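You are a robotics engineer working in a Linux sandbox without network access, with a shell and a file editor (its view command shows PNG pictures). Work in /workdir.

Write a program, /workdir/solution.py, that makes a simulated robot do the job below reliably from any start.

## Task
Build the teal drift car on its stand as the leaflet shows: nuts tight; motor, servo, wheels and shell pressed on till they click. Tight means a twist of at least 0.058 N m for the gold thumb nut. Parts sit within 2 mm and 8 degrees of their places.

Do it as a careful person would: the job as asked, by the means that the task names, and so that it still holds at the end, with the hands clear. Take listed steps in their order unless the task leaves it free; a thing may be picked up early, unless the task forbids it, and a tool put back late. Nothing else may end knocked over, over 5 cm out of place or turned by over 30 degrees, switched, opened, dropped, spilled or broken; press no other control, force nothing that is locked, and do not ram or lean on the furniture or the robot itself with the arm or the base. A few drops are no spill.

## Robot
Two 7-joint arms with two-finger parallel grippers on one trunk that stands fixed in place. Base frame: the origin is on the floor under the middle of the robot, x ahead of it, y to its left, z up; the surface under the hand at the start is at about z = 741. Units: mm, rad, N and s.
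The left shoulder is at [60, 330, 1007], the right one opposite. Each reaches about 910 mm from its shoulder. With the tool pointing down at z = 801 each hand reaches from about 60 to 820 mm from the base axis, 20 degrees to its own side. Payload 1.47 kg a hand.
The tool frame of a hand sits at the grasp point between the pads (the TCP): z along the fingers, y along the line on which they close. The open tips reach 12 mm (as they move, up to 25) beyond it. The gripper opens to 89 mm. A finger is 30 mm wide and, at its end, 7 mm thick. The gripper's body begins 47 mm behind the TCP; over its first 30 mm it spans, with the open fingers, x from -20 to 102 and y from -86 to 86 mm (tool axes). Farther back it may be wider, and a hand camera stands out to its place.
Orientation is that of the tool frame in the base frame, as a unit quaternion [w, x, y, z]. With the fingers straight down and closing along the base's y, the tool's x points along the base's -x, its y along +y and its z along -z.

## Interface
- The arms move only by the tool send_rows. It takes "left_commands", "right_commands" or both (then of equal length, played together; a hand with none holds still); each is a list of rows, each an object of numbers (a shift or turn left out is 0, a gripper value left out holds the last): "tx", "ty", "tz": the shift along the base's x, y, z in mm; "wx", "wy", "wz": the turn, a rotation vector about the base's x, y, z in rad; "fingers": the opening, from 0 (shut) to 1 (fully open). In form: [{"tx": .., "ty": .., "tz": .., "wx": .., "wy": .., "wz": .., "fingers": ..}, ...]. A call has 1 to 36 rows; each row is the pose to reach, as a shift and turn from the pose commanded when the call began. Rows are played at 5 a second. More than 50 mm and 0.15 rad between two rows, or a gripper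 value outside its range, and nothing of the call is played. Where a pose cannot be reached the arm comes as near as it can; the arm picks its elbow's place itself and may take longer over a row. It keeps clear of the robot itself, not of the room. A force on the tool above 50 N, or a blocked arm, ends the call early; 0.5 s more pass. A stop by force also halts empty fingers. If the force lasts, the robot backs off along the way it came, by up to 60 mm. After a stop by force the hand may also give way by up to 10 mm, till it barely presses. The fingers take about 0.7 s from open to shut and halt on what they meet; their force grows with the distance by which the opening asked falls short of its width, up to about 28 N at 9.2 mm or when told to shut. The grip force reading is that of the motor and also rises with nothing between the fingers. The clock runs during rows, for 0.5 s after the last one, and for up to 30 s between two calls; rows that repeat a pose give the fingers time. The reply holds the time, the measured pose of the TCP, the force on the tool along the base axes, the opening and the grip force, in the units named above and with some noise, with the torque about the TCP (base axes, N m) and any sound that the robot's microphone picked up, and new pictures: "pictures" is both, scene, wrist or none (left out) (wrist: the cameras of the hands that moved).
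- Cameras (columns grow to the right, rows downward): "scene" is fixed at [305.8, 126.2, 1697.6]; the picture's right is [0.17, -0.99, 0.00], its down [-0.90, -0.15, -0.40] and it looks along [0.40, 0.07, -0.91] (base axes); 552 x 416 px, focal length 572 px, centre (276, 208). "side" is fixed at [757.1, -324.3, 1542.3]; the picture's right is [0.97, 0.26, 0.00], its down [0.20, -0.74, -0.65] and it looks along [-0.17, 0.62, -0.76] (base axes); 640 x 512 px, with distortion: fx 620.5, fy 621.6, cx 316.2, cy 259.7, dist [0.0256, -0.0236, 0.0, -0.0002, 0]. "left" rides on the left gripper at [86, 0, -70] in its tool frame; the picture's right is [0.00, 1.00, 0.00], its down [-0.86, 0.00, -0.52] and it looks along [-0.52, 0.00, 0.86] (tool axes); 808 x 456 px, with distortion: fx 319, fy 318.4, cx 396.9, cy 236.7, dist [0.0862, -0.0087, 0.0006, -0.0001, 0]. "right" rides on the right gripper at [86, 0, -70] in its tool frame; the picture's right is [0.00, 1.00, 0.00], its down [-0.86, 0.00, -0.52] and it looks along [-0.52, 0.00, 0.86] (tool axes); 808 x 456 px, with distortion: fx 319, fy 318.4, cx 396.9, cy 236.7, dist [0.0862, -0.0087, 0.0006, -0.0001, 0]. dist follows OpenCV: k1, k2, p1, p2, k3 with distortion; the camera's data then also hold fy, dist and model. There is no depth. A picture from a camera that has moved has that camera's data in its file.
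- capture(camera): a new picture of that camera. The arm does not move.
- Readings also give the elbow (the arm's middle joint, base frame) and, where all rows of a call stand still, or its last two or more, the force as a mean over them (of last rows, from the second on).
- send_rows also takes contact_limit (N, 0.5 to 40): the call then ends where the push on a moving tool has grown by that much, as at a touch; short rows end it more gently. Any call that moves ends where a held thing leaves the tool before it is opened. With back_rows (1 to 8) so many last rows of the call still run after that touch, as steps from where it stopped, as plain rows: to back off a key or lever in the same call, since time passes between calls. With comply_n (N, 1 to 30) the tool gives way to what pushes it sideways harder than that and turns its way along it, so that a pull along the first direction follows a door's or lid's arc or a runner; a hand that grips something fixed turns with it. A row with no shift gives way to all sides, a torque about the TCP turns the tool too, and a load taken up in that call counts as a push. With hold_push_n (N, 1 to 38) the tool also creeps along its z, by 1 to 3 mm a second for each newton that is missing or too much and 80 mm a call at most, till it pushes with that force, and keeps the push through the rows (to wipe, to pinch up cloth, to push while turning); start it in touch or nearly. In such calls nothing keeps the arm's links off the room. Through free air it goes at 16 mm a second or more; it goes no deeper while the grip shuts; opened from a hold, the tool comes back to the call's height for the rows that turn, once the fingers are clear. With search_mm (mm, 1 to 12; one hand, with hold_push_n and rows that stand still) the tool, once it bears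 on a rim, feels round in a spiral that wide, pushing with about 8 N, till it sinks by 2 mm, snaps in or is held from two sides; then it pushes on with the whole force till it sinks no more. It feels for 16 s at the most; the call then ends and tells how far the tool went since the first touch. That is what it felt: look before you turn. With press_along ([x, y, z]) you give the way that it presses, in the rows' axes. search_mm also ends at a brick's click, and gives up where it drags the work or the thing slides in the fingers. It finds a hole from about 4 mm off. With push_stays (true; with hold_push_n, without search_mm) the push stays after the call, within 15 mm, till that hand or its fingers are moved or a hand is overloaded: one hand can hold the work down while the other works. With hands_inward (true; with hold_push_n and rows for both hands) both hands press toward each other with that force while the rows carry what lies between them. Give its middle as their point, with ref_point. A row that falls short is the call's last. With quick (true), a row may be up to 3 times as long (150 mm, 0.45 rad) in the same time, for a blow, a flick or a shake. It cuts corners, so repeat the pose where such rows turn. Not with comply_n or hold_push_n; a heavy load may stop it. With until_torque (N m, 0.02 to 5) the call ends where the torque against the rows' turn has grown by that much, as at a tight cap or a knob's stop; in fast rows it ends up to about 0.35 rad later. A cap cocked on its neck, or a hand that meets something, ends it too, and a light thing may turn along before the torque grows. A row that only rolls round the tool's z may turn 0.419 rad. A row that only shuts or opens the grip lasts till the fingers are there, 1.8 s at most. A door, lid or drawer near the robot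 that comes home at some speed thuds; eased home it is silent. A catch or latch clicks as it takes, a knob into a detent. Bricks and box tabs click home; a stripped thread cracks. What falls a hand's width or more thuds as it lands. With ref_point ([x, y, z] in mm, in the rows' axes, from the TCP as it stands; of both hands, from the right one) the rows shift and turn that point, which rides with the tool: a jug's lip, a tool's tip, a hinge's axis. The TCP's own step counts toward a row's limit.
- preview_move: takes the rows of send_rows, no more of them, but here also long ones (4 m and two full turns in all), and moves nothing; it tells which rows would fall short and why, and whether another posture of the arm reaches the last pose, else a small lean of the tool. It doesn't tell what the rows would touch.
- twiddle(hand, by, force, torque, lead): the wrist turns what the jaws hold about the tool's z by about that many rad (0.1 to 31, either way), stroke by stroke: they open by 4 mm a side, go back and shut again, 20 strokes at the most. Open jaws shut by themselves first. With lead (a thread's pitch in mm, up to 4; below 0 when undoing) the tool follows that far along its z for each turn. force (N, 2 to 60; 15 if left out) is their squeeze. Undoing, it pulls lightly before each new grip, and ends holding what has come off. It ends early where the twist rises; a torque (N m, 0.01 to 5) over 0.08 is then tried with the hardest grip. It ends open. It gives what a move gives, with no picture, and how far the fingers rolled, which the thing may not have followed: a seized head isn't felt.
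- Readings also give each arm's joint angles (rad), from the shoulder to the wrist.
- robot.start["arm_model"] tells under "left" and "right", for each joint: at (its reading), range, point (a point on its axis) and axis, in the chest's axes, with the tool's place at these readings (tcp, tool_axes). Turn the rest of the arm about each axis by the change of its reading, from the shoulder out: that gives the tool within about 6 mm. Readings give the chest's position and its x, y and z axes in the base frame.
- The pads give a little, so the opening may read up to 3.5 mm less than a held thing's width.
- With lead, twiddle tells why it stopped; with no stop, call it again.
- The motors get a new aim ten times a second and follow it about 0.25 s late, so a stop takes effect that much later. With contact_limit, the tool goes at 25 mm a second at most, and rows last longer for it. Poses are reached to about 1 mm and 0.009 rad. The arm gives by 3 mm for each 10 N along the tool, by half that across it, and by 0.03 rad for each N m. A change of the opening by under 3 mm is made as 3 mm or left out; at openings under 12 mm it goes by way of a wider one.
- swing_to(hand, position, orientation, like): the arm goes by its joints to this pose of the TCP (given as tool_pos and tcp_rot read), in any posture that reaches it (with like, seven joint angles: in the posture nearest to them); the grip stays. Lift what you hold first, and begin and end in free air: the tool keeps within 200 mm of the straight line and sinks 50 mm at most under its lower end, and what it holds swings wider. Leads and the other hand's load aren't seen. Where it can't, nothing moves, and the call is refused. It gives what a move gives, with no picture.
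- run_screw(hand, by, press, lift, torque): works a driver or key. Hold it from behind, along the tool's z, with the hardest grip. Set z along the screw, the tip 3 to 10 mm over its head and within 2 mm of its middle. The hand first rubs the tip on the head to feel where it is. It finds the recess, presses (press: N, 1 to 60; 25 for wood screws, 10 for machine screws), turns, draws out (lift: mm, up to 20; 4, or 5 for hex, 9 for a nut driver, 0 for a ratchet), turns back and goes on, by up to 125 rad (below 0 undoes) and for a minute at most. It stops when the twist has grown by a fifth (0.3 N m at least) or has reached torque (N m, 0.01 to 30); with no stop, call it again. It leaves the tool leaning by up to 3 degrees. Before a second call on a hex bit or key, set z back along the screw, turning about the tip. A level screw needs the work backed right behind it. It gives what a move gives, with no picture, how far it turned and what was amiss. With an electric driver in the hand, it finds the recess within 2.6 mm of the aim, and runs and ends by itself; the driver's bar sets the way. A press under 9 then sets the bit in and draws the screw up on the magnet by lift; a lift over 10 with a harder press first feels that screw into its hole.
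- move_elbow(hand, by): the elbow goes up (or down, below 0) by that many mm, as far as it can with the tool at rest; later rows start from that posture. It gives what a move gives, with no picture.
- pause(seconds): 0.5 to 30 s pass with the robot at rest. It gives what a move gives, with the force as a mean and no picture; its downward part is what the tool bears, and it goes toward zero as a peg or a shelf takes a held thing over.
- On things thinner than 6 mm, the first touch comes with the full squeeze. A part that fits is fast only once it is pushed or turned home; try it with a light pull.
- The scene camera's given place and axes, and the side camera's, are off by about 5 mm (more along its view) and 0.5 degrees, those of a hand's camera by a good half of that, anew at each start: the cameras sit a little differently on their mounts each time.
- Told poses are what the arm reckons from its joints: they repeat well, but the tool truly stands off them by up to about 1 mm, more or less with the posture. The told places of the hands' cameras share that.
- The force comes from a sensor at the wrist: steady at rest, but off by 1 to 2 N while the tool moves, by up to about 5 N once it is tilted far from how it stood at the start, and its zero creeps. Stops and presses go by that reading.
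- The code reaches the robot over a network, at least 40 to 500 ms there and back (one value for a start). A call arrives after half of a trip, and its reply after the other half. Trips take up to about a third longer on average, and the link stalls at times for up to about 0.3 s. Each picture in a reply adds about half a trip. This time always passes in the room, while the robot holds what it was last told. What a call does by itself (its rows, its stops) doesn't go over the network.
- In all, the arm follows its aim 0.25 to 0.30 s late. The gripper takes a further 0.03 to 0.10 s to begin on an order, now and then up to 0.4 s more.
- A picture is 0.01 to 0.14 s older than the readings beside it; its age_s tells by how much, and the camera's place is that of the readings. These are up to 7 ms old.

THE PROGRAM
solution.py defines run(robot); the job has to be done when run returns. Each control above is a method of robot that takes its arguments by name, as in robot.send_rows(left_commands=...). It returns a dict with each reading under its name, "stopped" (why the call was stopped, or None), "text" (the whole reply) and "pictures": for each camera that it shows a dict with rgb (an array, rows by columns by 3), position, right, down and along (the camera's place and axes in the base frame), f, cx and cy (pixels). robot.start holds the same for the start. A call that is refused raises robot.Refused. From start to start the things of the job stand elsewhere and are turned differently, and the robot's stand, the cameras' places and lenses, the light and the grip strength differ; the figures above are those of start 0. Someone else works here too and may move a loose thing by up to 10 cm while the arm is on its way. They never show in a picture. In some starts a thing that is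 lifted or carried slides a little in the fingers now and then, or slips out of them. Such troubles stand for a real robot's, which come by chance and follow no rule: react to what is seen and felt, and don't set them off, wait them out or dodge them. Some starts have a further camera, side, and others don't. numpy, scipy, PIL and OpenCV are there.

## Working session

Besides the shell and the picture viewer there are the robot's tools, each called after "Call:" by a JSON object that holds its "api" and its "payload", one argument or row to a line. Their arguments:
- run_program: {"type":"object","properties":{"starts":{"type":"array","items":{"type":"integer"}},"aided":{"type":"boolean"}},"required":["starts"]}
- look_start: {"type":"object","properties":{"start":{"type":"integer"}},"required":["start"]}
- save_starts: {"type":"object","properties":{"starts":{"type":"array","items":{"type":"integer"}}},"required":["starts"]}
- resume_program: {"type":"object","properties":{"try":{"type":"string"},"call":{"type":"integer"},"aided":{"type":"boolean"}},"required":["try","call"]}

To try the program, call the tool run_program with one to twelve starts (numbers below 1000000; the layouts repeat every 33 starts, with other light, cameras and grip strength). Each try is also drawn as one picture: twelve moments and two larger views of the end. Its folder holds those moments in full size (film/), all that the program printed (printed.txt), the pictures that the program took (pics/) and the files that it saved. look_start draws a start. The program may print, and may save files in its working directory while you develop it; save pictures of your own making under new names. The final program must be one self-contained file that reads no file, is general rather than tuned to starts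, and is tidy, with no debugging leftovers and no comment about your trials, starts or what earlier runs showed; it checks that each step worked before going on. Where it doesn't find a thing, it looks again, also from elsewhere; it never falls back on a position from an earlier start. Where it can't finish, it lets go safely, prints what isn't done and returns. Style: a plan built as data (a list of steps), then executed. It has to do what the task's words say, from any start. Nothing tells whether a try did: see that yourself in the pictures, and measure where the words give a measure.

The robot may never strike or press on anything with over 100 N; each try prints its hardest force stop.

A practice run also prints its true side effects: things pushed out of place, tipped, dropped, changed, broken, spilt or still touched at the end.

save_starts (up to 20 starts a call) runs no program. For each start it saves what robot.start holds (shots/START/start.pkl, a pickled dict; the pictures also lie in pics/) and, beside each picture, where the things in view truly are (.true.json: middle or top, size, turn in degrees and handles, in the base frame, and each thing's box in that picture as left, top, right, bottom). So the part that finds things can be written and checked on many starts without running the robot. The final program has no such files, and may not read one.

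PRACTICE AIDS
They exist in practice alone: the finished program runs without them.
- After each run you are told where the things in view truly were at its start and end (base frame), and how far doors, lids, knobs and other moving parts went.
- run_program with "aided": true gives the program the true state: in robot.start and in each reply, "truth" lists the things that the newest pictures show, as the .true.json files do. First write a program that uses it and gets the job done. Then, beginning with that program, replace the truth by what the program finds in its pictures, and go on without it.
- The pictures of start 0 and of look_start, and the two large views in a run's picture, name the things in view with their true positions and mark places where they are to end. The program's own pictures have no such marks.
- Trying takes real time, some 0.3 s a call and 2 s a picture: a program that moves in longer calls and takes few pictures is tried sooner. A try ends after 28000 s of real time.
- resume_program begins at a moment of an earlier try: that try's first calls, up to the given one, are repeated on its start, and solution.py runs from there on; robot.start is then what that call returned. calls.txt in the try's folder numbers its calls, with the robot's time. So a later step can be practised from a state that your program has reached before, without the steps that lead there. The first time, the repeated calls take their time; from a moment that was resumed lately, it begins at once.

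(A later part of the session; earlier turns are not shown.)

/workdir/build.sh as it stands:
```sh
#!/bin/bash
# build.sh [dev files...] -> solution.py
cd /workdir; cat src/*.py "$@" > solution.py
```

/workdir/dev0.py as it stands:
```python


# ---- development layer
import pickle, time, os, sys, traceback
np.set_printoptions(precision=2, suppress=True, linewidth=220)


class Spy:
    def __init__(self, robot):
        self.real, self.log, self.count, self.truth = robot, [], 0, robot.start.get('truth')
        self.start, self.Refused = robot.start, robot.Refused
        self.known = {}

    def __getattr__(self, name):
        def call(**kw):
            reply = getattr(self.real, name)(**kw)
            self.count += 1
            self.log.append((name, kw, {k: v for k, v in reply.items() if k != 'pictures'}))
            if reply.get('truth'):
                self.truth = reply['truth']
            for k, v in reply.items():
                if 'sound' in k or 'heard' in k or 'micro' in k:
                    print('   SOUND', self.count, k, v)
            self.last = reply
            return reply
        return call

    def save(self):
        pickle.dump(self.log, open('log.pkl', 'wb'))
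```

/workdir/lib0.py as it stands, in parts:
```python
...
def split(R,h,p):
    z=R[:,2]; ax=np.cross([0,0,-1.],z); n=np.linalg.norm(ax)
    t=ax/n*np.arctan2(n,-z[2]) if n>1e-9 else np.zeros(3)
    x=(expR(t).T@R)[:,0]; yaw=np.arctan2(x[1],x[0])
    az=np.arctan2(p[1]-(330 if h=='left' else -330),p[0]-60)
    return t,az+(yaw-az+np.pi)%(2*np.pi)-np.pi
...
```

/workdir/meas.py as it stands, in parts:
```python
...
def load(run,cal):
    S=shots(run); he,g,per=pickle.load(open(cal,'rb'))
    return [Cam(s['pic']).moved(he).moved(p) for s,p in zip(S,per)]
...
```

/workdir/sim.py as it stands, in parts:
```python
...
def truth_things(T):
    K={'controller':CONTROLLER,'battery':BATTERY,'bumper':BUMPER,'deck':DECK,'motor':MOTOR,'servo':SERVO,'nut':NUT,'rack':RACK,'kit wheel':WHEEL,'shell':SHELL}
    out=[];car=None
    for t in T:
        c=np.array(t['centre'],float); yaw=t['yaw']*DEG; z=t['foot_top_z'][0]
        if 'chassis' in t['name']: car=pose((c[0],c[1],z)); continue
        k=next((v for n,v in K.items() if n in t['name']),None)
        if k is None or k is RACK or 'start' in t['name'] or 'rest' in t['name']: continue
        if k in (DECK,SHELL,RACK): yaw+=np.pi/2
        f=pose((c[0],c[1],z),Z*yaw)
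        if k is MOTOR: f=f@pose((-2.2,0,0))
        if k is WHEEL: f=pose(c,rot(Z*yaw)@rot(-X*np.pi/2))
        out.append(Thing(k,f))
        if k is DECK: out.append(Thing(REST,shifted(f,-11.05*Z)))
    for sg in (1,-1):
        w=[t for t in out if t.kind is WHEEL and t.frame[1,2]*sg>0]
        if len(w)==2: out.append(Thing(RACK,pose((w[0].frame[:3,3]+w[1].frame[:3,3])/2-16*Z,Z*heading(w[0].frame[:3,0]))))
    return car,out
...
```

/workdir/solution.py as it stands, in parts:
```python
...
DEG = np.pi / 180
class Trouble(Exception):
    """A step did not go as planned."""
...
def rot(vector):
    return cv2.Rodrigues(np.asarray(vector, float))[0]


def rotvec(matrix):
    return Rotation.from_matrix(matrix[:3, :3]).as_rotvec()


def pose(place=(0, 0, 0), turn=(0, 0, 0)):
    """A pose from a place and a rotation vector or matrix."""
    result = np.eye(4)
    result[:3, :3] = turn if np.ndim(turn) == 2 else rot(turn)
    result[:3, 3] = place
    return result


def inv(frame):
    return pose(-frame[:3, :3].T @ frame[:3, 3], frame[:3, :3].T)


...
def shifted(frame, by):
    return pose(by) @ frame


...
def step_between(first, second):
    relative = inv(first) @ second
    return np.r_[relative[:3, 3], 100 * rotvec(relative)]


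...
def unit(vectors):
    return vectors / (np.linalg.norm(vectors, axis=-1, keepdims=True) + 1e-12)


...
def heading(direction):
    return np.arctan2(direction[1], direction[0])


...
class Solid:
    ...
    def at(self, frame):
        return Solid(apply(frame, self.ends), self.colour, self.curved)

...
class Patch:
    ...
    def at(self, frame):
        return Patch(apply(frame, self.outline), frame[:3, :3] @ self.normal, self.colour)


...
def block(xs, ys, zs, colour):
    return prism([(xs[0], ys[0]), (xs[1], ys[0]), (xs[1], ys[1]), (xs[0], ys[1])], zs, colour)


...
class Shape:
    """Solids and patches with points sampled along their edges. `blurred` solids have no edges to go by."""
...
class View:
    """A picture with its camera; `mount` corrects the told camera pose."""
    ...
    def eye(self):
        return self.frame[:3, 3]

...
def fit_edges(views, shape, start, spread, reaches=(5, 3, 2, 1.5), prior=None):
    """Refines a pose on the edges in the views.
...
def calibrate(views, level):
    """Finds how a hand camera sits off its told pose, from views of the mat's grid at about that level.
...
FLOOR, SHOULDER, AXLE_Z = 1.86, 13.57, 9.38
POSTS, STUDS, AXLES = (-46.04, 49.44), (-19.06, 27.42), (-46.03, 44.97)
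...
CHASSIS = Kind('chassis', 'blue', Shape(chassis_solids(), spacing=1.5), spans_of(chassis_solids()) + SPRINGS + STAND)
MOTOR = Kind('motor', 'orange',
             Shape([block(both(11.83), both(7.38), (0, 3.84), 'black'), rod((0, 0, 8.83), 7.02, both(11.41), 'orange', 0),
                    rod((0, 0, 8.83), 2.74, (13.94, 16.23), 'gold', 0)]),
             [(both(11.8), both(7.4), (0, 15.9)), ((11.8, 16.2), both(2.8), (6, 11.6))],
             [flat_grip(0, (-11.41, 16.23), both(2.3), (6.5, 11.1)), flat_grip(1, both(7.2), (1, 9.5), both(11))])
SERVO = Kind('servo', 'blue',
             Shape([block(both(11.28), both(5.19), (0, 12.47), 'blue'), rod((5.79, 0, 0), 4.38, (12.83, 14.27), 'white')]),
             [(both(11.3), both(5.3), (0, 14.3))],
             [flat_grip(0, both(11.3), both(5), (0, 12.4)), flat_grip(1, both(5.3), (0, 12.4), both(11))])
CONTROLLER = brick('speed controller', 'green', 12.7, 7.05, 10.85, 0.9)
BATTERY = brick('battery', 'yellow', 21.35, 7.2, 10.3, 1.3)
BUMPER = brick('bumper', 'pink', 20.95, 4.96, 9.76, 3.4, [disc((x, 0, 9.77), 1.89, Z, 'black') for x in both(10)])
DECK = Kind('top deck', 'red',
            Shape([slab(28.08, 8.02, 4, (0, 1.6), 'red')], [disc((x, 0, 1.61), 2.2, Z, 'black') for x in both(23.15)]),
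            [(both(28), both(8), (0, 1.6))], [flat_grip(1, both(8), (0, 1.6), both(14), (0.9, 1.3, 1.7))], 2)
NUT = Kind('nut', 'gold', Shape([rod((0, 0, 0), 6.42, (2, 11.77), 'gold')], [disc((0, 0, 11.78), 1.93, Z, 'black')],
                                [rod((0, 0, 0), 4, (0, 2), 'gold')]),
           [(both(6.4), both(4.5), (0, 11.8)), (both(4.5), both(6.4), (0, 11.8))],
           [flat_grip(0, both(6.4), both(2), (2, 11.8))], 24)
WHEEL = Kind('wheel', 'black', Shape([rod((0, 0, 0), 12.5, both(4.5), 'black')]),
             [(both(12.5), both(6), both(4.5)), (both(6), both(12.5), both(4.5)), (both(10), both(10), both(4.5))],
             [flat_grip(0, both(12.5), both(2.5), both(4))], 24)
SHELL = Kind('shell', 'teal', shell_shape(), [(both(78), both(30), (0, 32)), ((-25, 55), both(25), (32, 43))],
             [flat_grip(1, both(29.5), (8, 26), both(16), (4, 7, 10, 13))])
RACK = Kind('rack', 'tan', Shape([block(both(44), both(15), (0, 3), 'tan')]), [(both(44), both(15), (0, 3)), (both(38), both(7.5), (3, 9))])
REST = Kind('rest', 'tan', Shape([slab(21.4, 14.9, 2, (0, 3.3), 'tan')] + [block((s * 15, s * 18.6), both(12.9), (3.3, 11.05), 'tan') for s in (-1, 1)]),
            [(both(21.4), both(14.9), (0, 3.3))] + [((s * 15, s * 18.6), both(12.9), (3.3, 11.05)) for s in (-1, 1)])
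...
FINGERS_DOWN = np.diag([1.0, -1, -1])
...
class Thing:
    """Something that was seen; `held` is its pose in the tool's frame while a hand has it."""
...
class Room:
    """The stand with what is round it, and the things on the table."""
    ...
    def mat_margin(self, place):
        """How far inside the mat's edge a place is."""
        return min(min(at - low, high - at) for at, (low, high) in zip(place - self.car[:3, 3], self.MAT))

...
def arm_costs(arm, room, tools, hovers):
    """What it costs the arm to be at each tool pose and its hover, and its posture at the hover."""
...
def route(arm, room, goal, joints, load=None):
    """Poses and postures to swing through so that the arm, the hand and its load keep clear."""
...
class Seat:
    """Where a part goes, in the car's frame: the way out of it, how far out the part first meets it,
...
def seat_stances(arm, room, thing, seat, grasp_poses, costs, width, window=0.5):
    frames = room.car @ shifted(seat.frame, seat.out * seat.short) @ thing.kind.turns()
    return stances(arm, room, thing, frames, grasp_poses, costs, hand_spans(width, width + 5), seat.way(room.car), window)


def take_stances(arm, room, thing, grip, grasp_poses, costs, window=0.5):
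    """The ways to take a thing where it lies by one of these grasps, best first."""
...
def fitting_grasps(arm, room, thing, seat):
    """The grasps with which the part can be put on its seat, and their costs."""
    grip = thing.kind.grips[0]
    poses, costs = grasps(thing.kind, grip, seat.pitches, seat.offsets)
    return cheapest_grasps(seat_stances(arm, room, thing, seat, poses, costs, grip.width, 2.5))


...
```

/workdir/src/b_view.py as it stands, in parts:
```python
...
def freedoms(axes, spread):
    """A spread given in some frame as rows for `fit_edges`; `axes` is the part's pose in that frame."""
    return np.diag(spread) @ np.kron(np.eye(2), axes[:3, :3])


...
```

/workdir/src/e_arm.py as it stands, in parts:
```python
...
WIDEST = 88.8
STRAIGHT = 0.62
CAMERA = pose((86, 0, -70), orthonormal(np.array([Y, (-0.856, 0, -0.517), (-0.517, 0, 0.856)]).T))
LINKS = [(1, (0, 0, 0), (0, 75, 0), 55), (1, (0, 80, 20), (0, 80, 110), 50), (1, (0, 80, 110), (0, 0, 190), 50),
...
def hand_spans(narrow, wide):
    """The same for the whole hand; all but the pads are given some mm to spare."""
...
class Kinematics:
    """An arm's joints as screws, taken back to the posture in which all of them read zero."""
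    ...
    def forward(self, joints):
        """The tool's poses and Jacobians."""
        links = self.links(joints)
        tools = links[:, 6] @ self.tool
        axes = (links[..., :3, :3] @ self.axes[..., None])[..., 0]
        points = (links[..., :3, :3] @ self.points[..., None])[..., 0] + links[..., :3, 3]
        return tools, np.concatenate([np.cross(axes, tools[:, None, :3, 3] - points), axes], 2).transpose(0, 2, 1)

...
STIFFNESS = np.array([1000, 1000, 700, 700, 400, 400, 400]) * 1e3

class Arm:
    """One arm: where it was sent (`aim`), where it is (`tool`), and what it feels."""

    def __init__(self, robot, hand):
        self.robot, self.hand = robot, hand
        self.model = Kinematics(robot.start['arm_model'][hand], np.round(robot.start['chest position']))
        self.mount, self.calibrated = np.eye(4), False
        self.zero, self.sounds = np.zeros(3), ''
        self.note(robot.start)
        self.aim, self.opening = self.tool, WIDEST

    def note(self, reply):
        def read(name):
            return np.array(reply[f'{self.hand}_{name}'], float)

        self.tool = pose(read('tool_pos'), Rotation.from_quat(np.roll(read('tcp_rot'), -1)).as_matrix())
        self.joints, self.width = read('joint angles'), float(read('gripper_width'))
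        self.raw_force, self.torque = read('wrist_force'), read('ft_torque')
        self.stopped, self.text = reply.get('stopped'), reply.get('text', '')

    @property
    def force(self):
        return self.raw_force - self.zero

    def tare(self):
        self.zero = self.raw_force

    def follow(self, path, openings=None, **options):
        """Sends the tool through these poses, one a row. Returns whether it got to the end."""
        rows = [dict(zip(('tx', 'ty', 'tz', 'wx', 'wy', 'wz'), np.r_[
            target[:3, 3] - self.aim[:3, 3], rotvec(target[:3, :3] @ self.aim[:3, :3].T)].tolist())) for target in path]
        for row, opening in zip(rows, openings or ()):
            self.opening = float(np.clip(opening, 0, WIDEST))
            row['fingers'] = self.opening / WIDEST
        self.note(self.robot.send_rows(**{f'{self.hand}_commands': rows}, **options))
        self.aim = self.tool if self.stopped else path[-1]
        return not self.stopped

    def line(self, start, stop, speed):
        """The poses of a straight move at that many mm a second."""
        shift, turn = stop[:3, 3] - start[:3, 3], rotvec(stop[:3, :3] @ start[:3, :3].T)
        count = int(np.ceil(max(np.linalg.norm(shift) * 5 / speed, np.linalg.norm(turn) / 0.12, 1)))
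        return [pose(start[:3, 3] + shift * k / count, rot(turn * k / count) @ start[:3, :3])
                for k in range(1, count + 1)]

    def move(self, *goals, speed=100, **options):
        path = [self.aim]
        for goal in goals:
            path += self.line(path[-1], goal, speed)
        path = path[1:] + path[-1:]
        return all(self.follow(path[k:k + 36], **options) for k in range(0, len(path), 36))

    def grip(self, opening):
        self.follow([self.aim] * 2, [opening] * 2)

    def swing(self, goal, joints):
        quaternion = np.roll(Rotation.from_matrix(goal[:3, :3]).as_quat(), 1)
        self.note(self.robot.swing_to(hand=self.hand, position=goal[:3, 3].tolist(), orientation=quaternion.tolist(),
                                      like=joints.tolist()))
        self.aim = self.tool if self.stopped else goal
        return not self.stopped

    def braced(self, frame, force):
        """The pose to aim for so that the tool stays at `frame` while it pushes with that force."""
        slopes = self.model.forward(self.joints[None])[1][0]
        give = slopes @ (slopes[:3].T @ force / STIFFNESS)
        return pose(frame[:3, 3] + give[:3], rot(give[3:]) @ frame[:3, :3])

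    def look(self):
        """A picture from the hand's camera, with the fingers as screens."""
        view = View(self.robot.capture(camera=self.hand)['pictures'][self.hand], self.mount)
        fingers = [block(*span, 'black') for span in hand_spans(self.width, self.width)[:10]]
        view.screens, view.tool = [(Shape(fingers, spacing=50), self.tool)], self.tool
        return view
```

```bash
cd /workdir && python3 - <<'EOF'
p='/workdir/src/e_arm.py'; s=open(p).read()
s=s.replace("CAMERA = pose((86, 0, -70),","CAMERA = pose((86.3, 0, -69.7),")
i=s.index('class Arm:')
s=s[:i]+'''class Arm:
    """One arm: where it was sent (`aim`), where it is (`tool`), and what it feels.

    The told place of its camera is truer than that of its tool; `bias` carries the one over to the other.
    """

    def __init__(self, robot, hand):
        self.robot, self.hand = robot, hand
        self.model = Kinematics(robot.start['arm_model'][hand], np.round(robot.start['chest position']))
        self.mount, self.calibrated = np.eye(4), False
        self.zero, self.bias, self.load = np.zeros(3), np.zeros(3), None
        self.note(robot.start)
        self.aim, self.opening = self.tool, WIDEST

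    def note(self, reply):
        def read(name):
            return np.array(reply[f'{self.hand}_{name}'], float)

        self.tool = pose(read('tool_pos') + self.bias, Rotation.from_quat(np.roll(read('tcp_rot'), -1)).as_matrix())
        self.joints, self.width = read('joint angles'), float(read('gripper_width'))
        self.raw_force, self.torque = read('wrist_force'), read('ft_torque')
        self.stopped, self.text = reply.get('stopped'), reply.get('text', '')

    @property
    def force(self):
        return self.raw_force - self.zero

    def tare(self):
        self.zero = self.raw_force

    def follow(self, path, openings=None, **options):
        """Sends the tool through these poses, one a row. Returns whether it got to the end."""
        rows = [dict(zip(('tx', 'ty', 'tz', 'wx', 'wy', 'wz'), np.r_[
            target[:3, 3] - self.aim[:3, 3], rotvec(target[:3, :3] @ self.aim[:3, :3].T)].tolist())) for target in path]
        for row, opening in zip(rows, openings or ()):
            self.opening = float(np.clip(opening, 0, WIDEST))
            row['fingers'] = self.opening / WIDEST
        self.note(self.robot.send_rows(**{f'{self.hand}_commands': rows}, **options))
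        self.aim = self.tool if self.stopped else path[-1]
        return not self.stopped

    def line(self, start, stop, speed):
        """The poses of a straight move at that many mm a second."""
        shift, turn = stop[:3, 3] - start[:3, 3], rotvec(stop[:3, :3] @ start[:3, :3].T)
        count = int(np.ceil(max(np.linalg.norm(shift) * 5 / speed, np.linalg.norm(turn) / 0.12, 1)))
        return [pose(start[:3, 3] + shift * k / count, rot(turn * k / count) @ start[:3, :3])
                for k in range(1, count + 1)]

    def move(self, *goals, speed=100, **options):
        path = [self.aim]
        for goal in goals:
            path += self.line(path[-1], goal, speed)
        path = path[1:] + path[-1:]
        return all(self.follow(path[k:k + 36], **options) for k in range(0, len(path), 36))

    def grip(self, opening):
        self.follow([self.aim] * 2, [opening] * 2)

    def swing(self, goal, joints):
        quaternion = np.roll(Rotation.from_matrix(goal[:3, :3]).as_quat(), 1)
        self.note(self.robot.swing_to(hand=self.hand, position=(goal[:3, 3] - self.bias).tolist(),
                                      orientation=quaternion.tolist(), like=joints.tolist()))
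        self.aim = self.tool if self.stopped else goal
        return not self.stopped

    def braced(self, frame, force):
        """The pose to aim for so that the tool stays at `frame` while it pushes with that force."""
        slopes = self.model.forward(self.joints[None])[1][0]
        give = slopes @ (slopes[:3].T @ force / STIFFNESS)
        return pose(frame[:3, 3] + give[:3], rot(give[3:]) @ frame[:3, :3])

    def look(self):
        """A picture from the hand's camera, with the fingers as screens."""
        view = View(self.robot.capture(camera=self.hand)['pictures'][self.hand], self.mount)
        view.tool = view.told @ inv(CAMERA)
        change = view.tool[:3, 3] - self.tool[:3, 3]
        self.tool, self.aim, self.bias = view.tool, shifted(self.aim, change), self.bias + change
        fingers = [block(*span, 'black') for span in hand_spans(self.width, self.width)[:10]]
        view.screens = [(Shape(fingers, spacing=50), view.tool)]
        return view
'''
open(p,'w').write(s)
EOF
cat > src/h_steps.py <<'EOF'


# ---------------------------------------------------------------- the steps

def sight(eye, target, right):
    """The tool's pose that puts its camera at the eye, looking at the target."""
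    along = unit(np.subtract(target, eye))
    right = unit(right - along * (right @ along))
    return pose(eye, np.array([right, np.cross(along, right), along]).T) @ inv(CAMERA)


SURVEY = [sight((-130, 140, 215), (-155, 140, -55), -Y), sight((40, 130, 225), (40, 130, -55), -Y),
          sight((30, -130, 225), (30, -130, -55), -Y), sight((-130, -140, 215), (-155, -140, -55), -Y)]
CAR_VIEWS = [sight((0, 75, 125), (0, 0, 0), X), sight((0, -75, 125), (0, 0, 0), -X)]
PARKED = pose((400, -400, 1000), FINGERS_DOWN)


class Job:
    def __init__(self, robot):
        self.robot, self.room = robot, None
        self.left, self.right = Arm(robot, 'left'), Arm(robot, 'right')

    def travel(self, arm, goal, joints):
        for frame, posture in route(arm, self.room, goal, joints, arm.load):
            if not arm.swing(frame, posture):
                raise Trouble(f'the arm was stopped: {arm.stopped}')

    def go(self, arm, tool):
        costs, postures = arm_costs(arm, self.room, tool[None], tool[None])
        if not np.isfinite(costs[0]):
            raise Trouble('a pose is out of reach')
        self.travel(arm, tool, postures[0])

    def screens(self, view, without=None):
        """What may stand between the camera and the thing looked at."""
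        screens = [] if without is CHASSIS else [(CHASSIS.shape, self.room.car)]
        for thing in self.room.things:
            if thing is not without and thing.held is not None:
                screens.append((thing.kind.shape, view.tool @ thing.held))
            elif thing is not without and (thing.fitted or without is not CHASSIS):
                screens.append((thing.kind.shape, thing.frame))
        return screens

    def survey(self):
        self.go(self.right, PARKED)
        views = []
        for tool in SURVEY + CAR_VIEWS:
            self.go(self.left, shifted(tool, self.room.car[:3, 3]))
            views.append(self.left.look())
        self.left.mount, level, count = calibrate(views, self.room.level)
        self.left.calibrated = True
        for view in views:
            view.frame = view.told @ self.left.mount
        car = shifted(self.room.car, Z * (level - self.room.level))
        car, _ = fit_edges(views, CHASSIS.shape, car, (3, 3, 1, 0.5, 0.5, 2))
        self.room.car, share = fit_edges(views[-2:], CHASSIS.shape, car, (1, 1, 1, 0.5, 0.5, 1), reaches=(2, 1.5, 1.2))
        self.room.level = level
        return views

    def refit_car(self, view, spread=(0.5, 0.5, 0.3, 0.2, 0.2, 0.3)):
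        return fit_edges([view], CHASSIS.shape, self.room.car, spread, self.screens(view, CHASSIS), (3, 2, 1.5))

    def refit_lying(self, thing, view, far=3):
        spin = 0 if thing.kind.spins > 2 else 3 * far
        edge = abs(self.room.mat_margin(thing.middle)) < np.ptp(thing.kind.shape.corners, axis=0).max() / 2 + 3
        spread = freedoms(thing.frame, (far, far, 1, 4, 4, spin) if edge else (far, far, 0.2, 0.3, 0.3, spin))
        return fit_edges([view], thing.kind.shape, thing.frame, spread, self.screens(view, thing),
                         (2.5 * far, 1.5 * far, 3, 2, 1.5))

    def refit_held(self, thing, view, spread):
        frame, share = fit_edges([view], thing.kind.shape, view.tool @ thing.held, freedoms(thing.held, spread))
        return inv(view.tool) @ frame, share
EOF
cat > dev1.py <<'EOF'


def truth_things(T):
    K={'controller':CONTROLLER,'battery':BATTERY,'bumper':BUMPER,'deck':DECK,'motor':MOTOR,'servo':SERVO,'nut':NUT,'rack':RACK,'kit wheel':WHEEL,'shell':SHELL}
    out=[];car=None
    for t in T:
        c=np.array(t['centre'],float); yaw=t['yaw']*DEG; z=t['foot_top_z'][0]
        if 'chassis' in t['name']: car=pose((c[0],c[1],z)); continue
        k=next((v for n,v in K.items() if n in t['name']),None)
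        if k is None or k is RACK or 'start' in t['name'] or 'rest' in t['name']: continue
        if k in (DECK,SHELL,RACK): yaw+=np.pi/2
        f=pose((c[0],c[1],z),Z*yaw)
        if k is MOTOR: f=f@pose((-2.2,0,0))
        if k is WHEEL: f=pose(c,rot(Z*yaw)@rot(-X*np.pi/2))
        out.append(Thing(k,f))
        if k is DECK: out.append(Thing(REST,shifted(f,-11.05*Z)))
    for sg in (1,-1):
        w=[t for t in out if t.kind is WHEEL and t.frame[1,2]*sg>0]
        if len(w)==2: out.append(Thing(RACK,pose((w[0].frame[:3,3]+w[1].frame[:3,3])/2-16*Z,Z*heading(w[0].frame[:3,0]))))
    return car,out


def true_room(s):
    import glob, json
    T=[]
    for f in glob.glob(f'/workdir/shots/{s%33}/pics/*.true.json'):
        for t in json.load(open(f))['things']:
            if not any(u['centre']==t['centre'] for u in T): T.append(t)
    CARS={9:(655,125),17:(655,125),18:(655,175),21:(655,125),22:(655,125),24:(655,125),27:(655,125),31:(655,175)}
    car,th=truth_things(T)
    if car is None: car=pose((*CARS[s%33],797))
    room=Room(car); room.things=th
    return room


def start_number():
    return int(os.getcwd().split('start')[-1].split('_')[0])


def fmt(frame):
    return f'{frame[:3,3]} {rotvec(frame)/DEG}'


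def keep(view, tag, **extra):
    keep.n = getattr(keep, 'n', 0) + 1
    pickle.dump(dict(rgb=view.rgb, told=view.told, frame=view.frame, tool=view.tool, focal=view.focal, centre=view.centre, dist=view.dist, tag=tag, **extra), open(f'view{keep.n:03d}.pkl', 'wb'))


def state(job):
    kinds = {k.name: k for k in globals().values() if isinstance(k, Kind)}
    th = job.room.things
    return dict(car=job.room.car, level=job.room.level, things=[(t.kind.name, t.frame, t.held, t.fitted) for t in th],
                arms={a.hand: dict(mount=a.mount, calibrated=a.calibrated, bias=a.bias, aim=a.aim, opening=a.opening, zero=a.zero, load=th.index(a.load) if a.load else None) for a in (job.left, job.right)},
                model=job.robot.start['arm_model'], count=job.robot.count)


def checkpoint(job, tag):
    print('CHECKPOINT', tag, 'call', job.robot.count)
    pickle.dump(state(job), open(f'state_{tag}.pkl', 'wb'))


def restore(robot, path):
    st = pickle.load(open(path, 'rb'))
    robot.start = dict(robot.start, arm_model=st['model']); robot.count = st['count']
    robot.start['chest position'] = [0, 0, 1007]
    job = Job(robot)
    kinds = {k.name: k for k in globals().values() if isinstance(k, Kind)}
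    job.room = Room(st['car']); job.room.level = st['level']
    job.room.things = [Thing(kinds[n], f, held=h, fitted=ft) for n, f, h, ft in st['things']]
    for a in (job.left, job.right):
        d = st['arms'][a.hand]
        for k, v in d.items(): setattr(a, k, v)
        a.load = None if d['load'] is None else job.room.things[d['load']]
        a.note(robot.start)
    return job


def spot(x,y=0,z=FLOOR,yaw=-90): return pose((x,y,z),Z*yaw*DEG)
SEATS=[Seat(MOTOR,spot(62.47),3.5),Seat(SERVO,spot(-32.07),3.5),Seat(CONTROLLER,spot(12.9),3.5),Seat(BATTERY,spot(-5.6),3.5),Seat(BUMPER,spot(-67.55),11),
 Seat(DECK,spot(np.mean(STUDS),0,SHOULDER,0),10,offsets=(0,),short=1.2)]+[Seat(NUT,spot(x,0,15.2),8.2,pitches=(0,),offsets=(0,)) for x in STUDS]+\
 [Seat(WHEEL,pose((x,s*26,AXLE_Z),-s*X*np.pi/2),6,s*Y,tuple(range(-130,131,10)),(0,-4,4,-8,8,-10,10)) for s in (1,-1) for x in AXLES]+[Seat(SHELL,spot(-.6,0,9.5,0),8,offsets=(0,-8,8))]


def dev_take(job, thing, st, squeeze=10):
    arm = st.arm
    arm.grip(st.opening)
    job.travel(arm, st.path[-1], st.joints)
    thing.frame = st.frame
    v = arm.look(); f, share = job.refit_lying(thing, v)
    print(' hover fit', step_between(thing.frame, f), share); thing.frame = f; keep(v, 'hover', kind=thing.kind.name, at=f)
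    path = thing.frame @ inv(st.frame) @ st.path
    arm.move(path[2], path[1])
    v = arm.look(); f, share = job.refit_lying(thing, v, 1)
    print(' near fit', step_between(thing.frame, f), share); thing.frame = f; keep(v, 'near', kind=thing.kind.name, at=f)
    path = thing.frame @ inv(st.frame) @ st.path
    arm.tare()
    arm.move(path[0], speed=20, contact_limit=4)
    print(' down', arm.stopped, step_between(path[0], arm.tool), arm.force)
    arm.grip(st.grip.width - squeeze)
    print(' closed', arm.width, 'of', st.grip.width, job.robot.last[arm.hand + '_grip_force'], arm.force)
    v = arm.look(); f, share = job.refit_lying(thing, v, 1)
    print(' gripped fit', step_between(thing.frame, f), share); thing.frame = f; keep(v, 'gripped', kind=thing.kind.name, at=f)
    thing.held, arm.load = inv(v.tool) @ f, thing
    print(' held vs plan', step_between(np.eye(4), thing.held @ st.grasp), fmt(thing.held))
    arm.move(*path[1:], speed=60)
    v = arm.look(); h, share = job.refit_held(thing, v, (1, 0.3, 1, 0.5, 2, 0.5))
    print(' lifted fit', step_between(np.eye(4), h @ inv(thing.held)), h[:3,3]-thing.held[:3,3], share, arm.width); keep(v, 'lifted', kind=thing.kind.name, at=v.tool @ h)


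def dev_hover(job, arm, thing, seat, grasp, width):
    st = seat_stances(arm, job.room, thing, seat, grasp[None], np.zeros(1), width)[0]
    local = inv(job.room.car) @ st.frame
    local[:3, 3] -= seat.out * seat.short
    job.travel(arm, st.path[-1], st.joints)
    way = seat.way(job.room.car)
    car = job.room.car
    for k in (1, 1):
        v = arm.look(); h, share = job.refit_held(thing, v, (1, 0.3, 1, 0.5, 2, 0.5))
        car, cs = job.refit_car(v)
        print(' seat held', h[:3,3]-thing.held[:3,3], step_between(thing.held, h)[3:], share, 'car', step_between(job.room.car, car), cs); keep(v, 'seat', kind=thing.kind.name, at=v.tool @ h, car=car)
        goal = car @ local @ inv(thing.held)
        arm.move(shifted(goal, way[k]), speed=40)
    return car, local, goal
EOF
cat > exp.py <<'EOF'

def run(robot):
    robot = Spy(robot)
    try:
        job = Job(robot); job.room = true_room(start_number())
        views = job.survey()
        for v in views: keep(v, 'survey')
        print('mount', step_between(np.eye(4), job.left.mount), job.room.level, 'car', fmt(job.room.car))
        for t in job.room.things: t.frame = shifted(t.frame, Z * (job.room.level - 742))
        checkpoint(job, 'survey')
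        arm = job.left
        for n, seat in enumerate(SEATS[:5]):
            thing = next(t for t in job.room.things if t.kind is seat.kind and not t.fitted)
            print('==', thing.kind.name)
            P, C = fitting_grasps(arm, job.room, thing, seat)
            st = take_stances(arm, job.room, thing, seat.kind.grips[0], P, C)[0]
            dev_take(job, thing, st)
            car, local, goal = dev_hover(job, arm, thing, seat, st.grasp, st.grip.width)
            checkpoint(job, f'over{n}')
            def show(tag):
                print('  ', tag, 'part off seat', (inv(car) @ arm.tool @ thing.held)[:3, 3] - local[:3, 3], 'F', arm.force, 'w', arm.width, arm.stopped)
            arm.tare(); show('over')
            arm.move(shifted(goal, -2 * Z), speed=8, contact_limit=3); show('touch')
            for push in (4, 8, 12, 16, 20, 26):
                arm.move(arm.braced(pose(arm.tool[:3,3], goal[:3,:3]) if push == 4 else base, -Z * push) if (base := arm.tool if push == 4 else base) is not None else None, speed=10); show(f'push {push}')
                if push in (4, 26): print(arm.text[-300:])
            v = arm.look(); keep(v, 'pressed', kind=thing.kind.name, at=v.tool @ thing.held, car=car)
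            arm.move(base, speed=20); show('eased')
            arm.grip(st.grip.width + 5)
            thing.frame, thing.held, thing.fitted, arm.load = job.room.car @ local, None, True, None
            arm.move(shifted(base, Z * 35), speed=40)
            v = arm.look(); f, share = fit_edges([v], thing.kind.shape, thing.frame, (1, 1, 1, 2, 2, 2), job.screens(v, thing))
            car, cs = job.refit_car(v)
            print(' result', fmt(inv(car) @ f), share, cs); keep(v, 'result', kind=thing.kind.name, at=f, car=car)
            checkpoint(job, f'done{n}')
    except Exception:
        traceback.print_exc(file=sys.stdout)
    robot.save()
EOF
./build.sh dev0.py dev1.py exp.py && python3 -c "exec(open('solution.py').read())"
```

```text
(no output)
```

Call:
{"api": "run_program", "payload": {
  "starts": [9],
  "aided": true
}}

```text
start 9: the program ran to its end; ended at 209 s after 158 calls; force stops 0; side effects: none; picture: runs/011_start9/film.png
truly, at the start (base frame, mm): green speed controller middle [702.0, 273.0, 747.0], turned 139.0 degrees; yellow battery middle [499.0, 123.0, 747.0], turned -172.0 degrees; pink foam bumper middle [636.0, 335.0, 747.0], turned -65.0 degrees; red top deck middle [761.0, -12.0, 754.0], turned -64.0 degrees; orange kit motor middle [627.0, 402.0, 750.0], turned -14.0 degrees; blue steering servo middle [564.0, 247.0, 749.0], turned -1.0 degrees; gold thumb nut middle [465.0, 87.0, 746.0], turned 121.0 degrees; gold thumb nut middle [772.0, 61.0, 748.0], turned 174.0 degrees; white-spoked kit wheel middle [626.0, 185.0, 758.0], turned 4.0 degrees; white-spoked kit wheel middle [670.0, 187.0, 758.0], turned 4.0 degrees; white-spoked kit wheel middle [547.0, 29.0, 758.0], turned -171.0 degrees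; white-spoked kit wheel middle [590.0, 36.0, 758.0], turned -171.0 degrees; teal body shell middle [669.0, -159.0, 764.0], turned -155.0 degrees; green start lamp middle [540.0, -340.0, 755.0], turned -81.0 degrees; red start lamp middle [608.0, -310.0, 755.0], turned -84.0 degrees; wheel rack middle [568.0, 32.0, 746.0], turned -81.0 degrees
truly, at the end (base frame, mm): green speed controller middle [669.0, 126.0, 804.0], turned 90.0 degrees; yellow battery middle [650.0, 125.0, 804.0], turned -90.0 degrees; pink foam bumper middle [588.0, 126.0, 804.0], turned -90.0 degrees; red top deck middle [761.0, -12.0, 754.0], turned -64.0 degrees; orange kit motor middle [718.0, 124.0, 808.0], turned -90.0 degrees; blue steering servo middle [624.0, 125.0, 807.0], turned -90.0 degrees; gold thumb nut middle [465.0, 87.0, 746.0], turned 121.0 degrees; gold thumb nut middle [772.0, 61.0, 748.0], turned 174.0 degrees; white-spoked kit wheel middle [626.0, 185.0, 758.0], turned 4.0 degrees; white-spoked kit wheel middle [670.0, 187.0, 758.0], turned 4.0 degrees; white-spoked kit wheel middle [547.0, 29.0, 758.0], turned -171.0 degrees; white-spoked kit wheel middle [590.0, 36.0, 758.0], turned -171.0 degrees; teal body shell middle [669.0, -159.0, 764.0], turned -155.0 degrees; kit chassis middle [656.0, 126.0, 810.0], turned -90.0 degrees; wheel rack middle [647.0, 186.0, 746.0], turned -86.0 degrees; wheel rack middle [568.0, 32.0, 746.0], turned -81.0 degrees
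   eased part off seat [-0.32  0.51  3.94] F [ 0.1  0.  -0.1] w 42.7 None
 result [-5.66 -0.33  2.21] [  0.64  -0.51 -90.36] 0.9803921568627451 0.7552631578947369
CHECKPOINT done3 call 129
== bumper
 hover fit [ 0.46  0.71 -0.01 -0.02  0.    0.36] 1.0
 near fit [-0.18 -0.16 -0.01 -0.   -0.01  0.19] 1.0
 down None [ 0.02 -0.33  0.2   0.16  0.27  0.43] [ 0.   0.1 -0.1]
 closed 42.0 of 41.9 24.9 [-0.1  0.1  0.5]
 gripped fit [ 0.02 -0.78 -0.01  0.02 -0.05 -2.99] 0.986013986013986
 held vs plan [-0.84  0.14 -0.22 -0.22 -0.21  2.53] [-0.9   0.2  26.59] [125.54 128.75  -0.  ]
 lifted fit [-0.26  0.    0.32 -0.16 -0.12  0.11] [-0.3   0.04  0.32] 0.9716312056737588 42.0
 seat held [-0.29  0.04  0.34] [-0.05 -0.18 -0.13] 0.9645390070921985 car [ 0.26 -0.02 -0.31 -0.12 -0.08 -0.63] 0.726027397260274
 seat held [-0.31  0.04  0.36] [ 0.76 -0.13 -0.1 ] 0.9645390070921985 car [ 0.23 -0.11 -0.1  -0.12 -0.06 -0.55] 0.6864728192161821
CHECKPOINT over4 call 146
   over part off seat [-0.17 -0.03 14.29] F [0. 0. 0.] w 42.0 None
   touch part off seat [-0.03  0.18  9.39] F [ 0.   0.  -0.1] w 42.0 stopped in row 5 (left hand): the force on the tool changed by as much as was asked; the commanded pose now lies on the row's line, as far along as the tool got
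   push 4 part off seat [-0.89  0.98  7.39] F [ 0.  -0.6  0. ] w 42.0 None
8
right_grip_force: 0.1
right_joint angles: [-0.187, -0.442, -0.016, 2.372, -0.005, 1.208, -0.199]
right_elbow: [-15.9, -316.0, 1293.9]
left joints allow a turn about the tool's z of: [4.014, -3.316]
chest position: [-0.0, -0.1, 1007.2]
chest axes: [[1.0, 0.0, 0.0], [0.0, 1.0, 0.0], [0.0, 0.0, 1.0]]
   push 8 part off seat [-1.59  0.32  6.39] F [ 3.4 -1.8  0.8] w 42.0 None
   push 12 part off seat [-1.68  0.27  5.19] F [ 5.4 -2.3  1.1] w 42.0 None
   push 16 part off seat [-1.69  0.38  4.79] F [ 6.7 -3.3  2.2] w 42.0 None
   push 20 part off seat [-1.54 -0.02  3.39] F [ 8.1 -3.5  2.8] w 42.0 None
   push 26 part off seat [-2.2   0.14  2.  ] F [10.6 -4.7  3.7] w 42.0 None
force: 0.1
right_joint angles: [-0.187, -0.442, -0.016, 2.372, -0.005, 1.208, -0.199]
right_elbow: [-15.9, -316.0, 1293.9]
left joints allow a turn about the tool's z of: [4.014, -3.316]
chest position: [0.2, -0.2, 1007.2]
chest axes: [[1.0, 0.0, -0.0002], [0.0, 1.0, 0.0001], [0.0002, -0.0001, 1.0]]
   eased part off seat [0.23 0.23 9.09] F [ 0.   0.  -0.1] w 42.0 None
 result [-67.56  -0.1    1.7 ] [ -0.59   0.65 -89.48] 0.9657534246575342 0.6963613550815558
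CHECKPOINT done4 call 158
```

```bash
cd /workdir && cat runs/011*/printed.txt | cut -c1-220
```

```text
mount [ 0.46 -0.54 -0.6  -0.46  0.17  0.07] 742.2582824044006 car [655.52 125.11 797.46] [-0.03 -0.01 -0.03]
CHECKPOINT survey call 13
== motor
 hover fit [ 0.   -0.31  0.03 -0.01 -0.   -1.71] 0.8571428571428571
 near fit [ 0.03  0.18  0.03 -0.   -0.02  0.96] 0.8461538461538461
 down None [ 0.43  0.54  0.1  -0.04  0.18  0.31] [ 0.1 -0.1  0. ]
 closed 28.1 of 27.64 25.4 [0.  0.  0.2]
 gripped fit [-0.45  0.09 -0.06  0.    0.03 -0.2 ] 0.8275862068965517
 held vs plan [-0.41 -0.11 -0.06 -0.1  -0.16 -0.11] [ 7.07  2.32 30.66] [ 122.   -122.15  -10.53]
 lifted fit [ 0.02 -0.02  0.02 -0.05 -0.23  0.01] [-0.05 -0.01  0.03] 0.8114754098360656 28.1
 seat held [-0.11  0.01  0.09] [0.07 0.1  0.02] 0.8442622950819673 car [-0.01  0.25  0.06 -0.    0.12 -0.06] 0.7406216505894962
 seat held [-0.07 -0.01  0.04] [-0.11  0.05  0.01] 0.6967213114754098 car [ 0.02  0.25 -0.29 -0.09  0.04  0.48] 0.7116022099447514
CHECKPOINT over0 call 30
   over part off seat [-0.43 -0.53  5.76] F [0. 0. 0.] w 28.1 None
   touch part off seat [ 0.17 -0.63  1.56] F [0.2 0.1 1. ] w 28.1 stopped in row 6 (left hand): the force on the tool changed by as much as was asked; the commanded pose now lies on the row's line, as far along as the to
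   push 4 part off seat [-0.14 -0.68  1.45] F [0.5 0.3 3.7] w 28.1 None
ht_grip_force: 0.0
right_joint angles: [-0.187, -0.442, -0.016, 2.37, -0.003, 1.21, -0.197]
right_elbow: [-15.9, -316.0, 1293.9]
left joints allow a turn about the tool's z of: [0.524, -6.283]
chest position: [-0.1, -0.1, 1007.2]
chest axes: [[1.0, 0.0, 0.0001], [0.0, 1.0, 0.0], [-0.0001, 0.0, 1.0]]
   push 8 part off seat [-0.79 -0.31  1.27] F [ 0.9 -0.2  6.6] w 28.1 None
   push 12 part off seat [-0.89 -0.29  1.18] F [ 3.5 -0.7  8.5] w 28.1 None
   push 16 part off seat [-0.83 -0.24  1.16] F [ 5.3 -1.4 11.4] w 28.1 None
   push 20 part off seat [-0.98 -0.17  0.98] F [ 5.6 -1.1 15. ] w 28.1 None
   push 26 part off seat [-2.05  0.11 -1.32] F [ 8.3 -2.3 16.4] w 28.1 None
_force: 0.1
right_joint angles: [-0.187, -0.442, -0.016, 2.37, -0.003, 1.21, -0.197]
right_elbow: [-15.9, -316.0, 1293.9]
left joints allow a turn about the tool's z of: [0.524, -6.283]
chest position: [-0.2, -0.2, 1007.2]
chest axes: [[1.0, 0.0, 0.0002], [0.0, 1.0, 0.0001], [-0.0002, -0.0001, 1.0]]
   eased part off seat [ 0.22 -0.63  1.49] F [0.1 0.  0.2] w 28.1 None
 result [62.47 -0.23  3.05] [ -0.55  -0.46 -89.53] 0.7010309278350515 0.7413213885778276
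CHECKPOINT done0 call 42
== servo
 hover fit [0.45 0.17 0.04 0.03 0.01 0.07] 0.9734513274336283
 near fit [-0.01 -0.27  0.11  0.01  0.01 -0.34] 0.9636363636363636
 down None [ 0.11 -0.1   0.32  0.12  0.1  -0.03] [ 0.1 -0.2  0.2]
 closed 22.8 of 22.6 25.3 [0.1 0.  0.2]
 gripped fit [ 0.09 -0.08 -0.01 -0.   -0.01 -0.04] 0.9333333333333333
 held vs plan [-0.78  0.26 -0.3  -0.16 -0.19 -0.05] [-9.83  0.31 30.09] [127.21 127.15   0.02]
 lifted fit [ 0.25  0.01  0.05 -0.02 -0.81  0.  ] [ 0.01  0.02 -0.04] 0.9333333333333333 22.8
 seat held [-0.07 -0.02  0.22] [0.05 0.04 0.04] 0.9555555555555556 car [ 0.42  0.23  0.49  0.   -0.07 -0.25] 0.7554744525547445
 seat held [ 0.23  0.02 -0.02] [-0.05 -0.03 -0.04] 0.9 car [ 0.1   0.01 -0.42 -0.11  0.15 -0.21] 0.7059907834101382
CHECKPOINT over1 call 59
   over part off seat [-0.23  0.47  6.41] F [0. 0. 0.] w 22.8 None
   touch part off seat [0.18 0.18 1.51] F [ 0.3 -0.2  0.5] w 22.8 stopped in row 5 (left hand): the force on the tool changed by as much as was asked; the commanded pose now lies on the row's line, as far along as the to
   push 4 part off seat [-0.4   0.16  1.47] F [0.8 0.  3. ] w 22.8 None
88.8
right_grip_force: 0.0
right_joint angles: [-0.187, -0.442, -0.016, 2.37, -0.003, 1.21, -0.197]
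right_elbow: [-15.9, -316.0, 1293.9]
left joints allow a turn about the tool's z of: [3.84, -3.142]
chest position: [-0.0, -0.1, 1007.2]
chest axes: [[1.0, 0.0, 0.0], [0.0, 1.0, 0.0], [0.0, 0.0, 1.0]]
   push 8 part off seat [-0.48 -0.04  1.23] F [ 1.1 -0.5  6.4] w 22.8 None
   push 12 part off seat [-0.66 -0.    1.19] F [ 1.9 -0.6  8.2] w 22.8 None
   push 16 part off seat [-0.74  0.04  1.15] F [ 4.2 -1.7  9.9] w 22.8 None
   push 20 part off seat [-0.82 -0.    1.11] F [ 4.6 -1.7 12.7] w 22.8 None
   push 26 part off seat [-1.02  0.02  0.91] F [ 6.8 -2.6 15.5] w 22.8 None
p_force: 0.0
right_joint angles: [-0.187, -0.442, -0.016, 2.37, -0.003, 1.21, -0.197]
right_elbow: [-15.9, -316.0, 1293.9]
left joints allow a turn about the tool's z of: [3.84, -3.142]
chest position: [-0.1, -0.2, 1007.2]
chest axes: [[1.0, 0.0, 0.0002], [0.0, 1.0, 0.0001], [-0.0002, -0.0001, 1.0]]
   eased part off seat [-0.12 -0.41  1.74] F [-0.1  0.3  0.7] w 22.8 None
 result [-32.25  -0.21   2.91] [  0.14   0.79 -89.68] 0.8571428571428571 0.7706349206349207
CHECKPOINT done1 call 71
== speed controller
 hover fit [ 0.64 -0.33  0.03  0.   -0.01 -0.22] 0.9256198347107438
 near fit [-0.29  0.33 -0.02  0.   -0.    0.5 ] 0.9696969696969697
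 down None [-0.29  0.35  0.08  0.46 -0.02  0.41] [ 0.2 -0.1  0. ]
 closed 25.9 of 25.4 27.9 [0. 0. 0.]
 gripped fit [ 0.01  0.8  -0.06  0.    0.01  1.13] 0.7848101265822784
 held vs plan [ 1.31 -0.51  0.28 -0.36  0.05 -1.65] [ 1.33 -0.41 30.84] [128.24 126.13  -0.26]
 lifted fit [-1.65 -0.66 -0.46 -0.33  0.57  0.2 ] [-1.48 -0.55 -0.46] 0.8860759493670886 25.9
 seat held [ 0.91 -0.07 -0.99] [-0.58  0.04  0.11] 0.9113924050632911 car [ 0.45 -0.24  0.05 -0.02  0.04  0.19] 0.8102108768035516
 seat held [-0.08  0.04 -0.24] [ 1.2  -0.18 -0.15] 0.8987341772151899 car [ 0.3  -0.15  0.21  0.06  0.02  0.23] 0.7919540229885057
CHECKPOINT over2 call 88
   over part off seat [-0.35 -0.49  5.58] F [0. 0. 0.] w 25.9 None
   touch part off seat [-0.21 -0.29  4.57] F [0.  0.  0.1] w 25.9 stopped in row 3 (left hand): the force on the tool changed by as much as was asked; the commanded pose now lies on the row's line, as far along as the to
   push 4 part off seat [0.08 0.2  4.29] F [ 2.5 -0.3  2.4] w 25.9 None
88.8
right_grip_force: 0.1
right_joint angles: [-0.187, -0.44, -0.016, 2.37, -0.003, 1.21, -0.197]
right_elbow: [-15.9, -316.0, 1293.9]
left joints allow a turn about the tool's z of: [3.665, -3.142]
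chest position: [-0.0, -0.1, 1007.2]
chest axes: [[1.0, 0.0, 0.0], [0.0, 1.0, 0.0], [0.0, 0.0, 1.0]]
   push 8 part off seat [0.15 0.63 3.98] F [ 4.  -0.1  5.6] w 25.9 None
   push 12 part off seat [0.34 0.73 3.89] F [ 5.4 -1.   6.9] w 25.9 None
   push 16 part off seat [-0.31  1.16  1.08] F [ 9.  -2.   5.9] w 25.9 None
   push 20 part off seat [-0.31  1.15  1.08] F [10.6 -2.2  7.5] w 25.9 None
   push 26 part off seat [-0.41  1.16  1.08] F [12.3 -2.7 11.3] w 25.9 None
ht_grip_force: 0.1
right_joint angles: [-0.187, -0.442, -0.016, 2.37, -0.003, 1.21, -0.197]
right_elbow: [-15.9, -316.0, 1293.9]
left joints allow a turn about the tool's z of: [3.665, -3.142]
chest position: [-0.0, -0.2, 1007.2]
chest axes: [[1.0, 0.0, 0.0], [0.0, 1.0, 0.0001], [0.0, -0.0001, 1.0]]
   eased part off seat [-0.34  0.14  4.42] F [-0.1 -0.1 -0.2] w 25.9 None
 result [13.33  0.19  2.13] [ -0.2   -0.47 -90.42] 0.9552238805970149 0.7567804024496938
CHECKPOINT done2 call 100
== battery
 hover fit [ 0.32  0.21 -0.52  1.85  0.26 -1.48] 0.96
 near fit [-0.32  0.19  0.31  1.49  0.2  -0.61] 0.86
 down None [ 0.05  0.05  0.04 -0.27  0.22 -0.16] [-0.1  0.1 -0.5]
 closed 43.2 of 42.7 25.3 [-0.1  0.   0.1]
 gripped fit [ 0.98 -1.58 -0.86 -0.5   0.55 -0.38] 0.9411764705882353
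 held vs plan [-1.35  0.8   1.45  0.73 -0.68  0.55] [-1.54  0.59 30.44] [-126.91 -127.61   -0.9 ]
 lifted fit [ 0.43 -0.61 -0.12 -0.   -1.3  -0.15] [ 0.04 -0.61 -0.14] 0.9126984126984127 43.2
 seat held [-0.15 -0.    1.51] [-2.23 -0.12 -0.15] 0.8943089430894309 car [-0.26  0.2   0.12  0.01 -0.03 -0.05] 0.7612655800575263
 seat held [0.08 0.07 1.43] [-0.94 -0.13 -0.13] 0.8536585365853658 car [-0.06  0.29  0.04  0.03 -0.02 -0.05] 0.7372188139059305
CHECKPOINT over3 call 117
   over part off seat [-0.05 -0.34  6.45] F [0. 0. 0.] w 42.7 None
   touch part off seat [ 0.25 -0.54  3.45] F [0.  0.  0.1] w 42.7 stopped in row 4 (left hand): the force on the tool changed by as much as was asked; the commanded pose now lies on the row's line, as far along as the to
   push 4 part off seat [-0.99  0.25  1.86] F [ 0.4 -1.1  0. ] w 42.7 None
88.8
right_grip_force: 0.0
right_joint angles: [-0.187, -0.442, -0.016, 2.37, -0.003, 1.21, -0.197]
right_elbow: [-15.9, -316.0, 1293.9]
left joints allow a turn about the tool's z of: [3.84, -3.142]
chest position: [-0.0, -0.1, 1007.2]
chest axes: [[1.0, 0.0, 0.0], [0.0, 1.0, 0.0], [0.0, 0.0, 1.0]]
   push 8 part off seat [-1.57  0.27  0.65] F [ 1.3 -1.9  3.4] w 42.7 None
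   push 12 part off seat [-1.87  0.32  0.65] F [ 4.8 -2.4  3.9] w 42.7 None
   push 16 part off seat [-1.81  0.44  0.55] F [ 4.8 -3.   7.1] w 42.7 None
   push 20 part off seat [-1.97  0.24  0.25] F [ 4.8 -2.9  9.1] w 42.7 None
   push 26 part off seat [-2.26  0.08 -0.04] F [ 6.4 -3.7 13.3] w 42.7 None
p_force: 0.1
right_joint angles: [-0.187, -0.442, -0.016, 2.37, -0.003, 1.21, -0.197]
right_elbow: [-15.9, -316.0, 1293.9]
left joints allow a turn about the tool's z of: [3.84, -3.142]
chest position: [-0.1, -0.2, 1007.2]
chest axes: [[1.0, 0.0, 0.0001], [0.0, 1.0, 0.0001], [-0.0001, -0.0001, 1.0]]
   eased part off seat [-0.32  0.51  3.94] F [ 0.1  0.  -0.1] w 42.7 None
 result [-5.66 -0.33  2.21] [  0.64  -0.51 -90.36] 0.9803921568627451 0.7552631578947369
CHECKPOINT done3 call 129
== bumper
 hover fit [ 0.46  0.71 -0.01 -0.02  0.    0.36] 1.0
 near fit [-0.18 -0.16 -0.01 -0.   -0.01  0.19] 1.0
 down None [ 0.02 -0.33  0.2   0.16  0.27  0.43] [ 0.   0.1 -0.1]
 closed 42.0 of 41.9 24.9 [-0.1  0.1  0.5]
 gripped fit [ 0.02 -0.78 -0.01  0.02 -0.05 -2.99] 0.986013986013986
 held vs plan [-0.84  0.14 -0.22 -0.22 -0.21  2.53] [-0.9   0.2  26.59] [125.54 128.75  -0.  ]
 lifted fit [-0.26  0.    0.32 -0.16 -0.12  0.11] [-0.3   0.04  0.32] 0.9716312056737588 42.0
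 seat held [-0.29  0.04  0.34] [-0.05 -0.18 -0.13] 0.9645390070921985 car [ 0.26 -0.02 -0.31 -0.12 -0.08 -0.63] 0.726027397260274
 seat held [-0.31  0.04  0.36] [ 0.76 -0.13 -0.1 ] 0.9645390070921985 car [ 0.23 -0.11 -0.1  -0.12 -0.06 -0.55] 0.6864728192161821
CHECKPOINT over4 call 146
   over part off seat [-0.17 -0.03 14.29] F [0. 0. 0.] w 42.0 None
   touch part off seat [-0.03  0.18  9.39] F [ 0.   0.  -0.1] w 42.0 stopped in row 5 (left hand): the force on the tool changed by as much as was asked; the commanded pose now lies on the row's line, as far along as the
   push 4 part off seat [-0.89  0.98  7.39] F [ 0.  -0.6  0. ] w 42.0 None
8
right_grip_force: 0.1
right_joint angles: [-0.187, -0.442, -0.016, 2.372, -0.005, 1.208, -0.199]
right_elbow: [-15.9, -316.0, 1293.9]
left joints allow a turn about the tool's z of: [4.014, -3.316]
chest position: [-0.0, -0.1, 1007.2]
chest axes: [[1.0, 0.0, 0.0], [0.0, 1.0, 0.0], [0.0, 0.0, 1.0]]
   push 8 part off seat [-1.59  0.32  6.39] F [ 3.4 -1.8  0.8] w 42.0 None
   push 12 part off seat [-1.68  0.27  5.19] F [ 5.4 -2.3  1.1] w 42.0 None
   push 16 part off seat [-1.69  0.38  4.79] F [ 6.7 -3.3  2.2] w 42.0 None
   push 20 part off seat [-1.54 -0.02  3.39] F [ 8.1 -3.5  2.8] w 42.0 None
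   push 26 part off seat [-2.2   0.14  2.  ] F [10.6 -4.7  3.7] w 42.0 None
force: 0.1
right_joint angles: [-0.187, -0.442, -0.016, 2.372, -0.005, 1.208, -0.199]
right_elbow: [-15.9, -316.0, 1293.9]
left joints allow a turn about the tool's z of: [4.014, -3.316]
chest position: [0.2, -0.2, 1007.2]
chest axes: [[1.0, 0.0, -0.0002], [0.0, 1.0, 0.0001], [0.0002, -0.0001, 1.0]]
   eased part off seat [0.23 0.23 9.09] F [ 0.   0.  -0.1] w 42.0 None
 result [-67.56  -0.1    1.7 ] [ -0.59   0.65 -89.48] 0.9657534246575342 0.6963613550815558
CHECKPOINT done4 call 158
```

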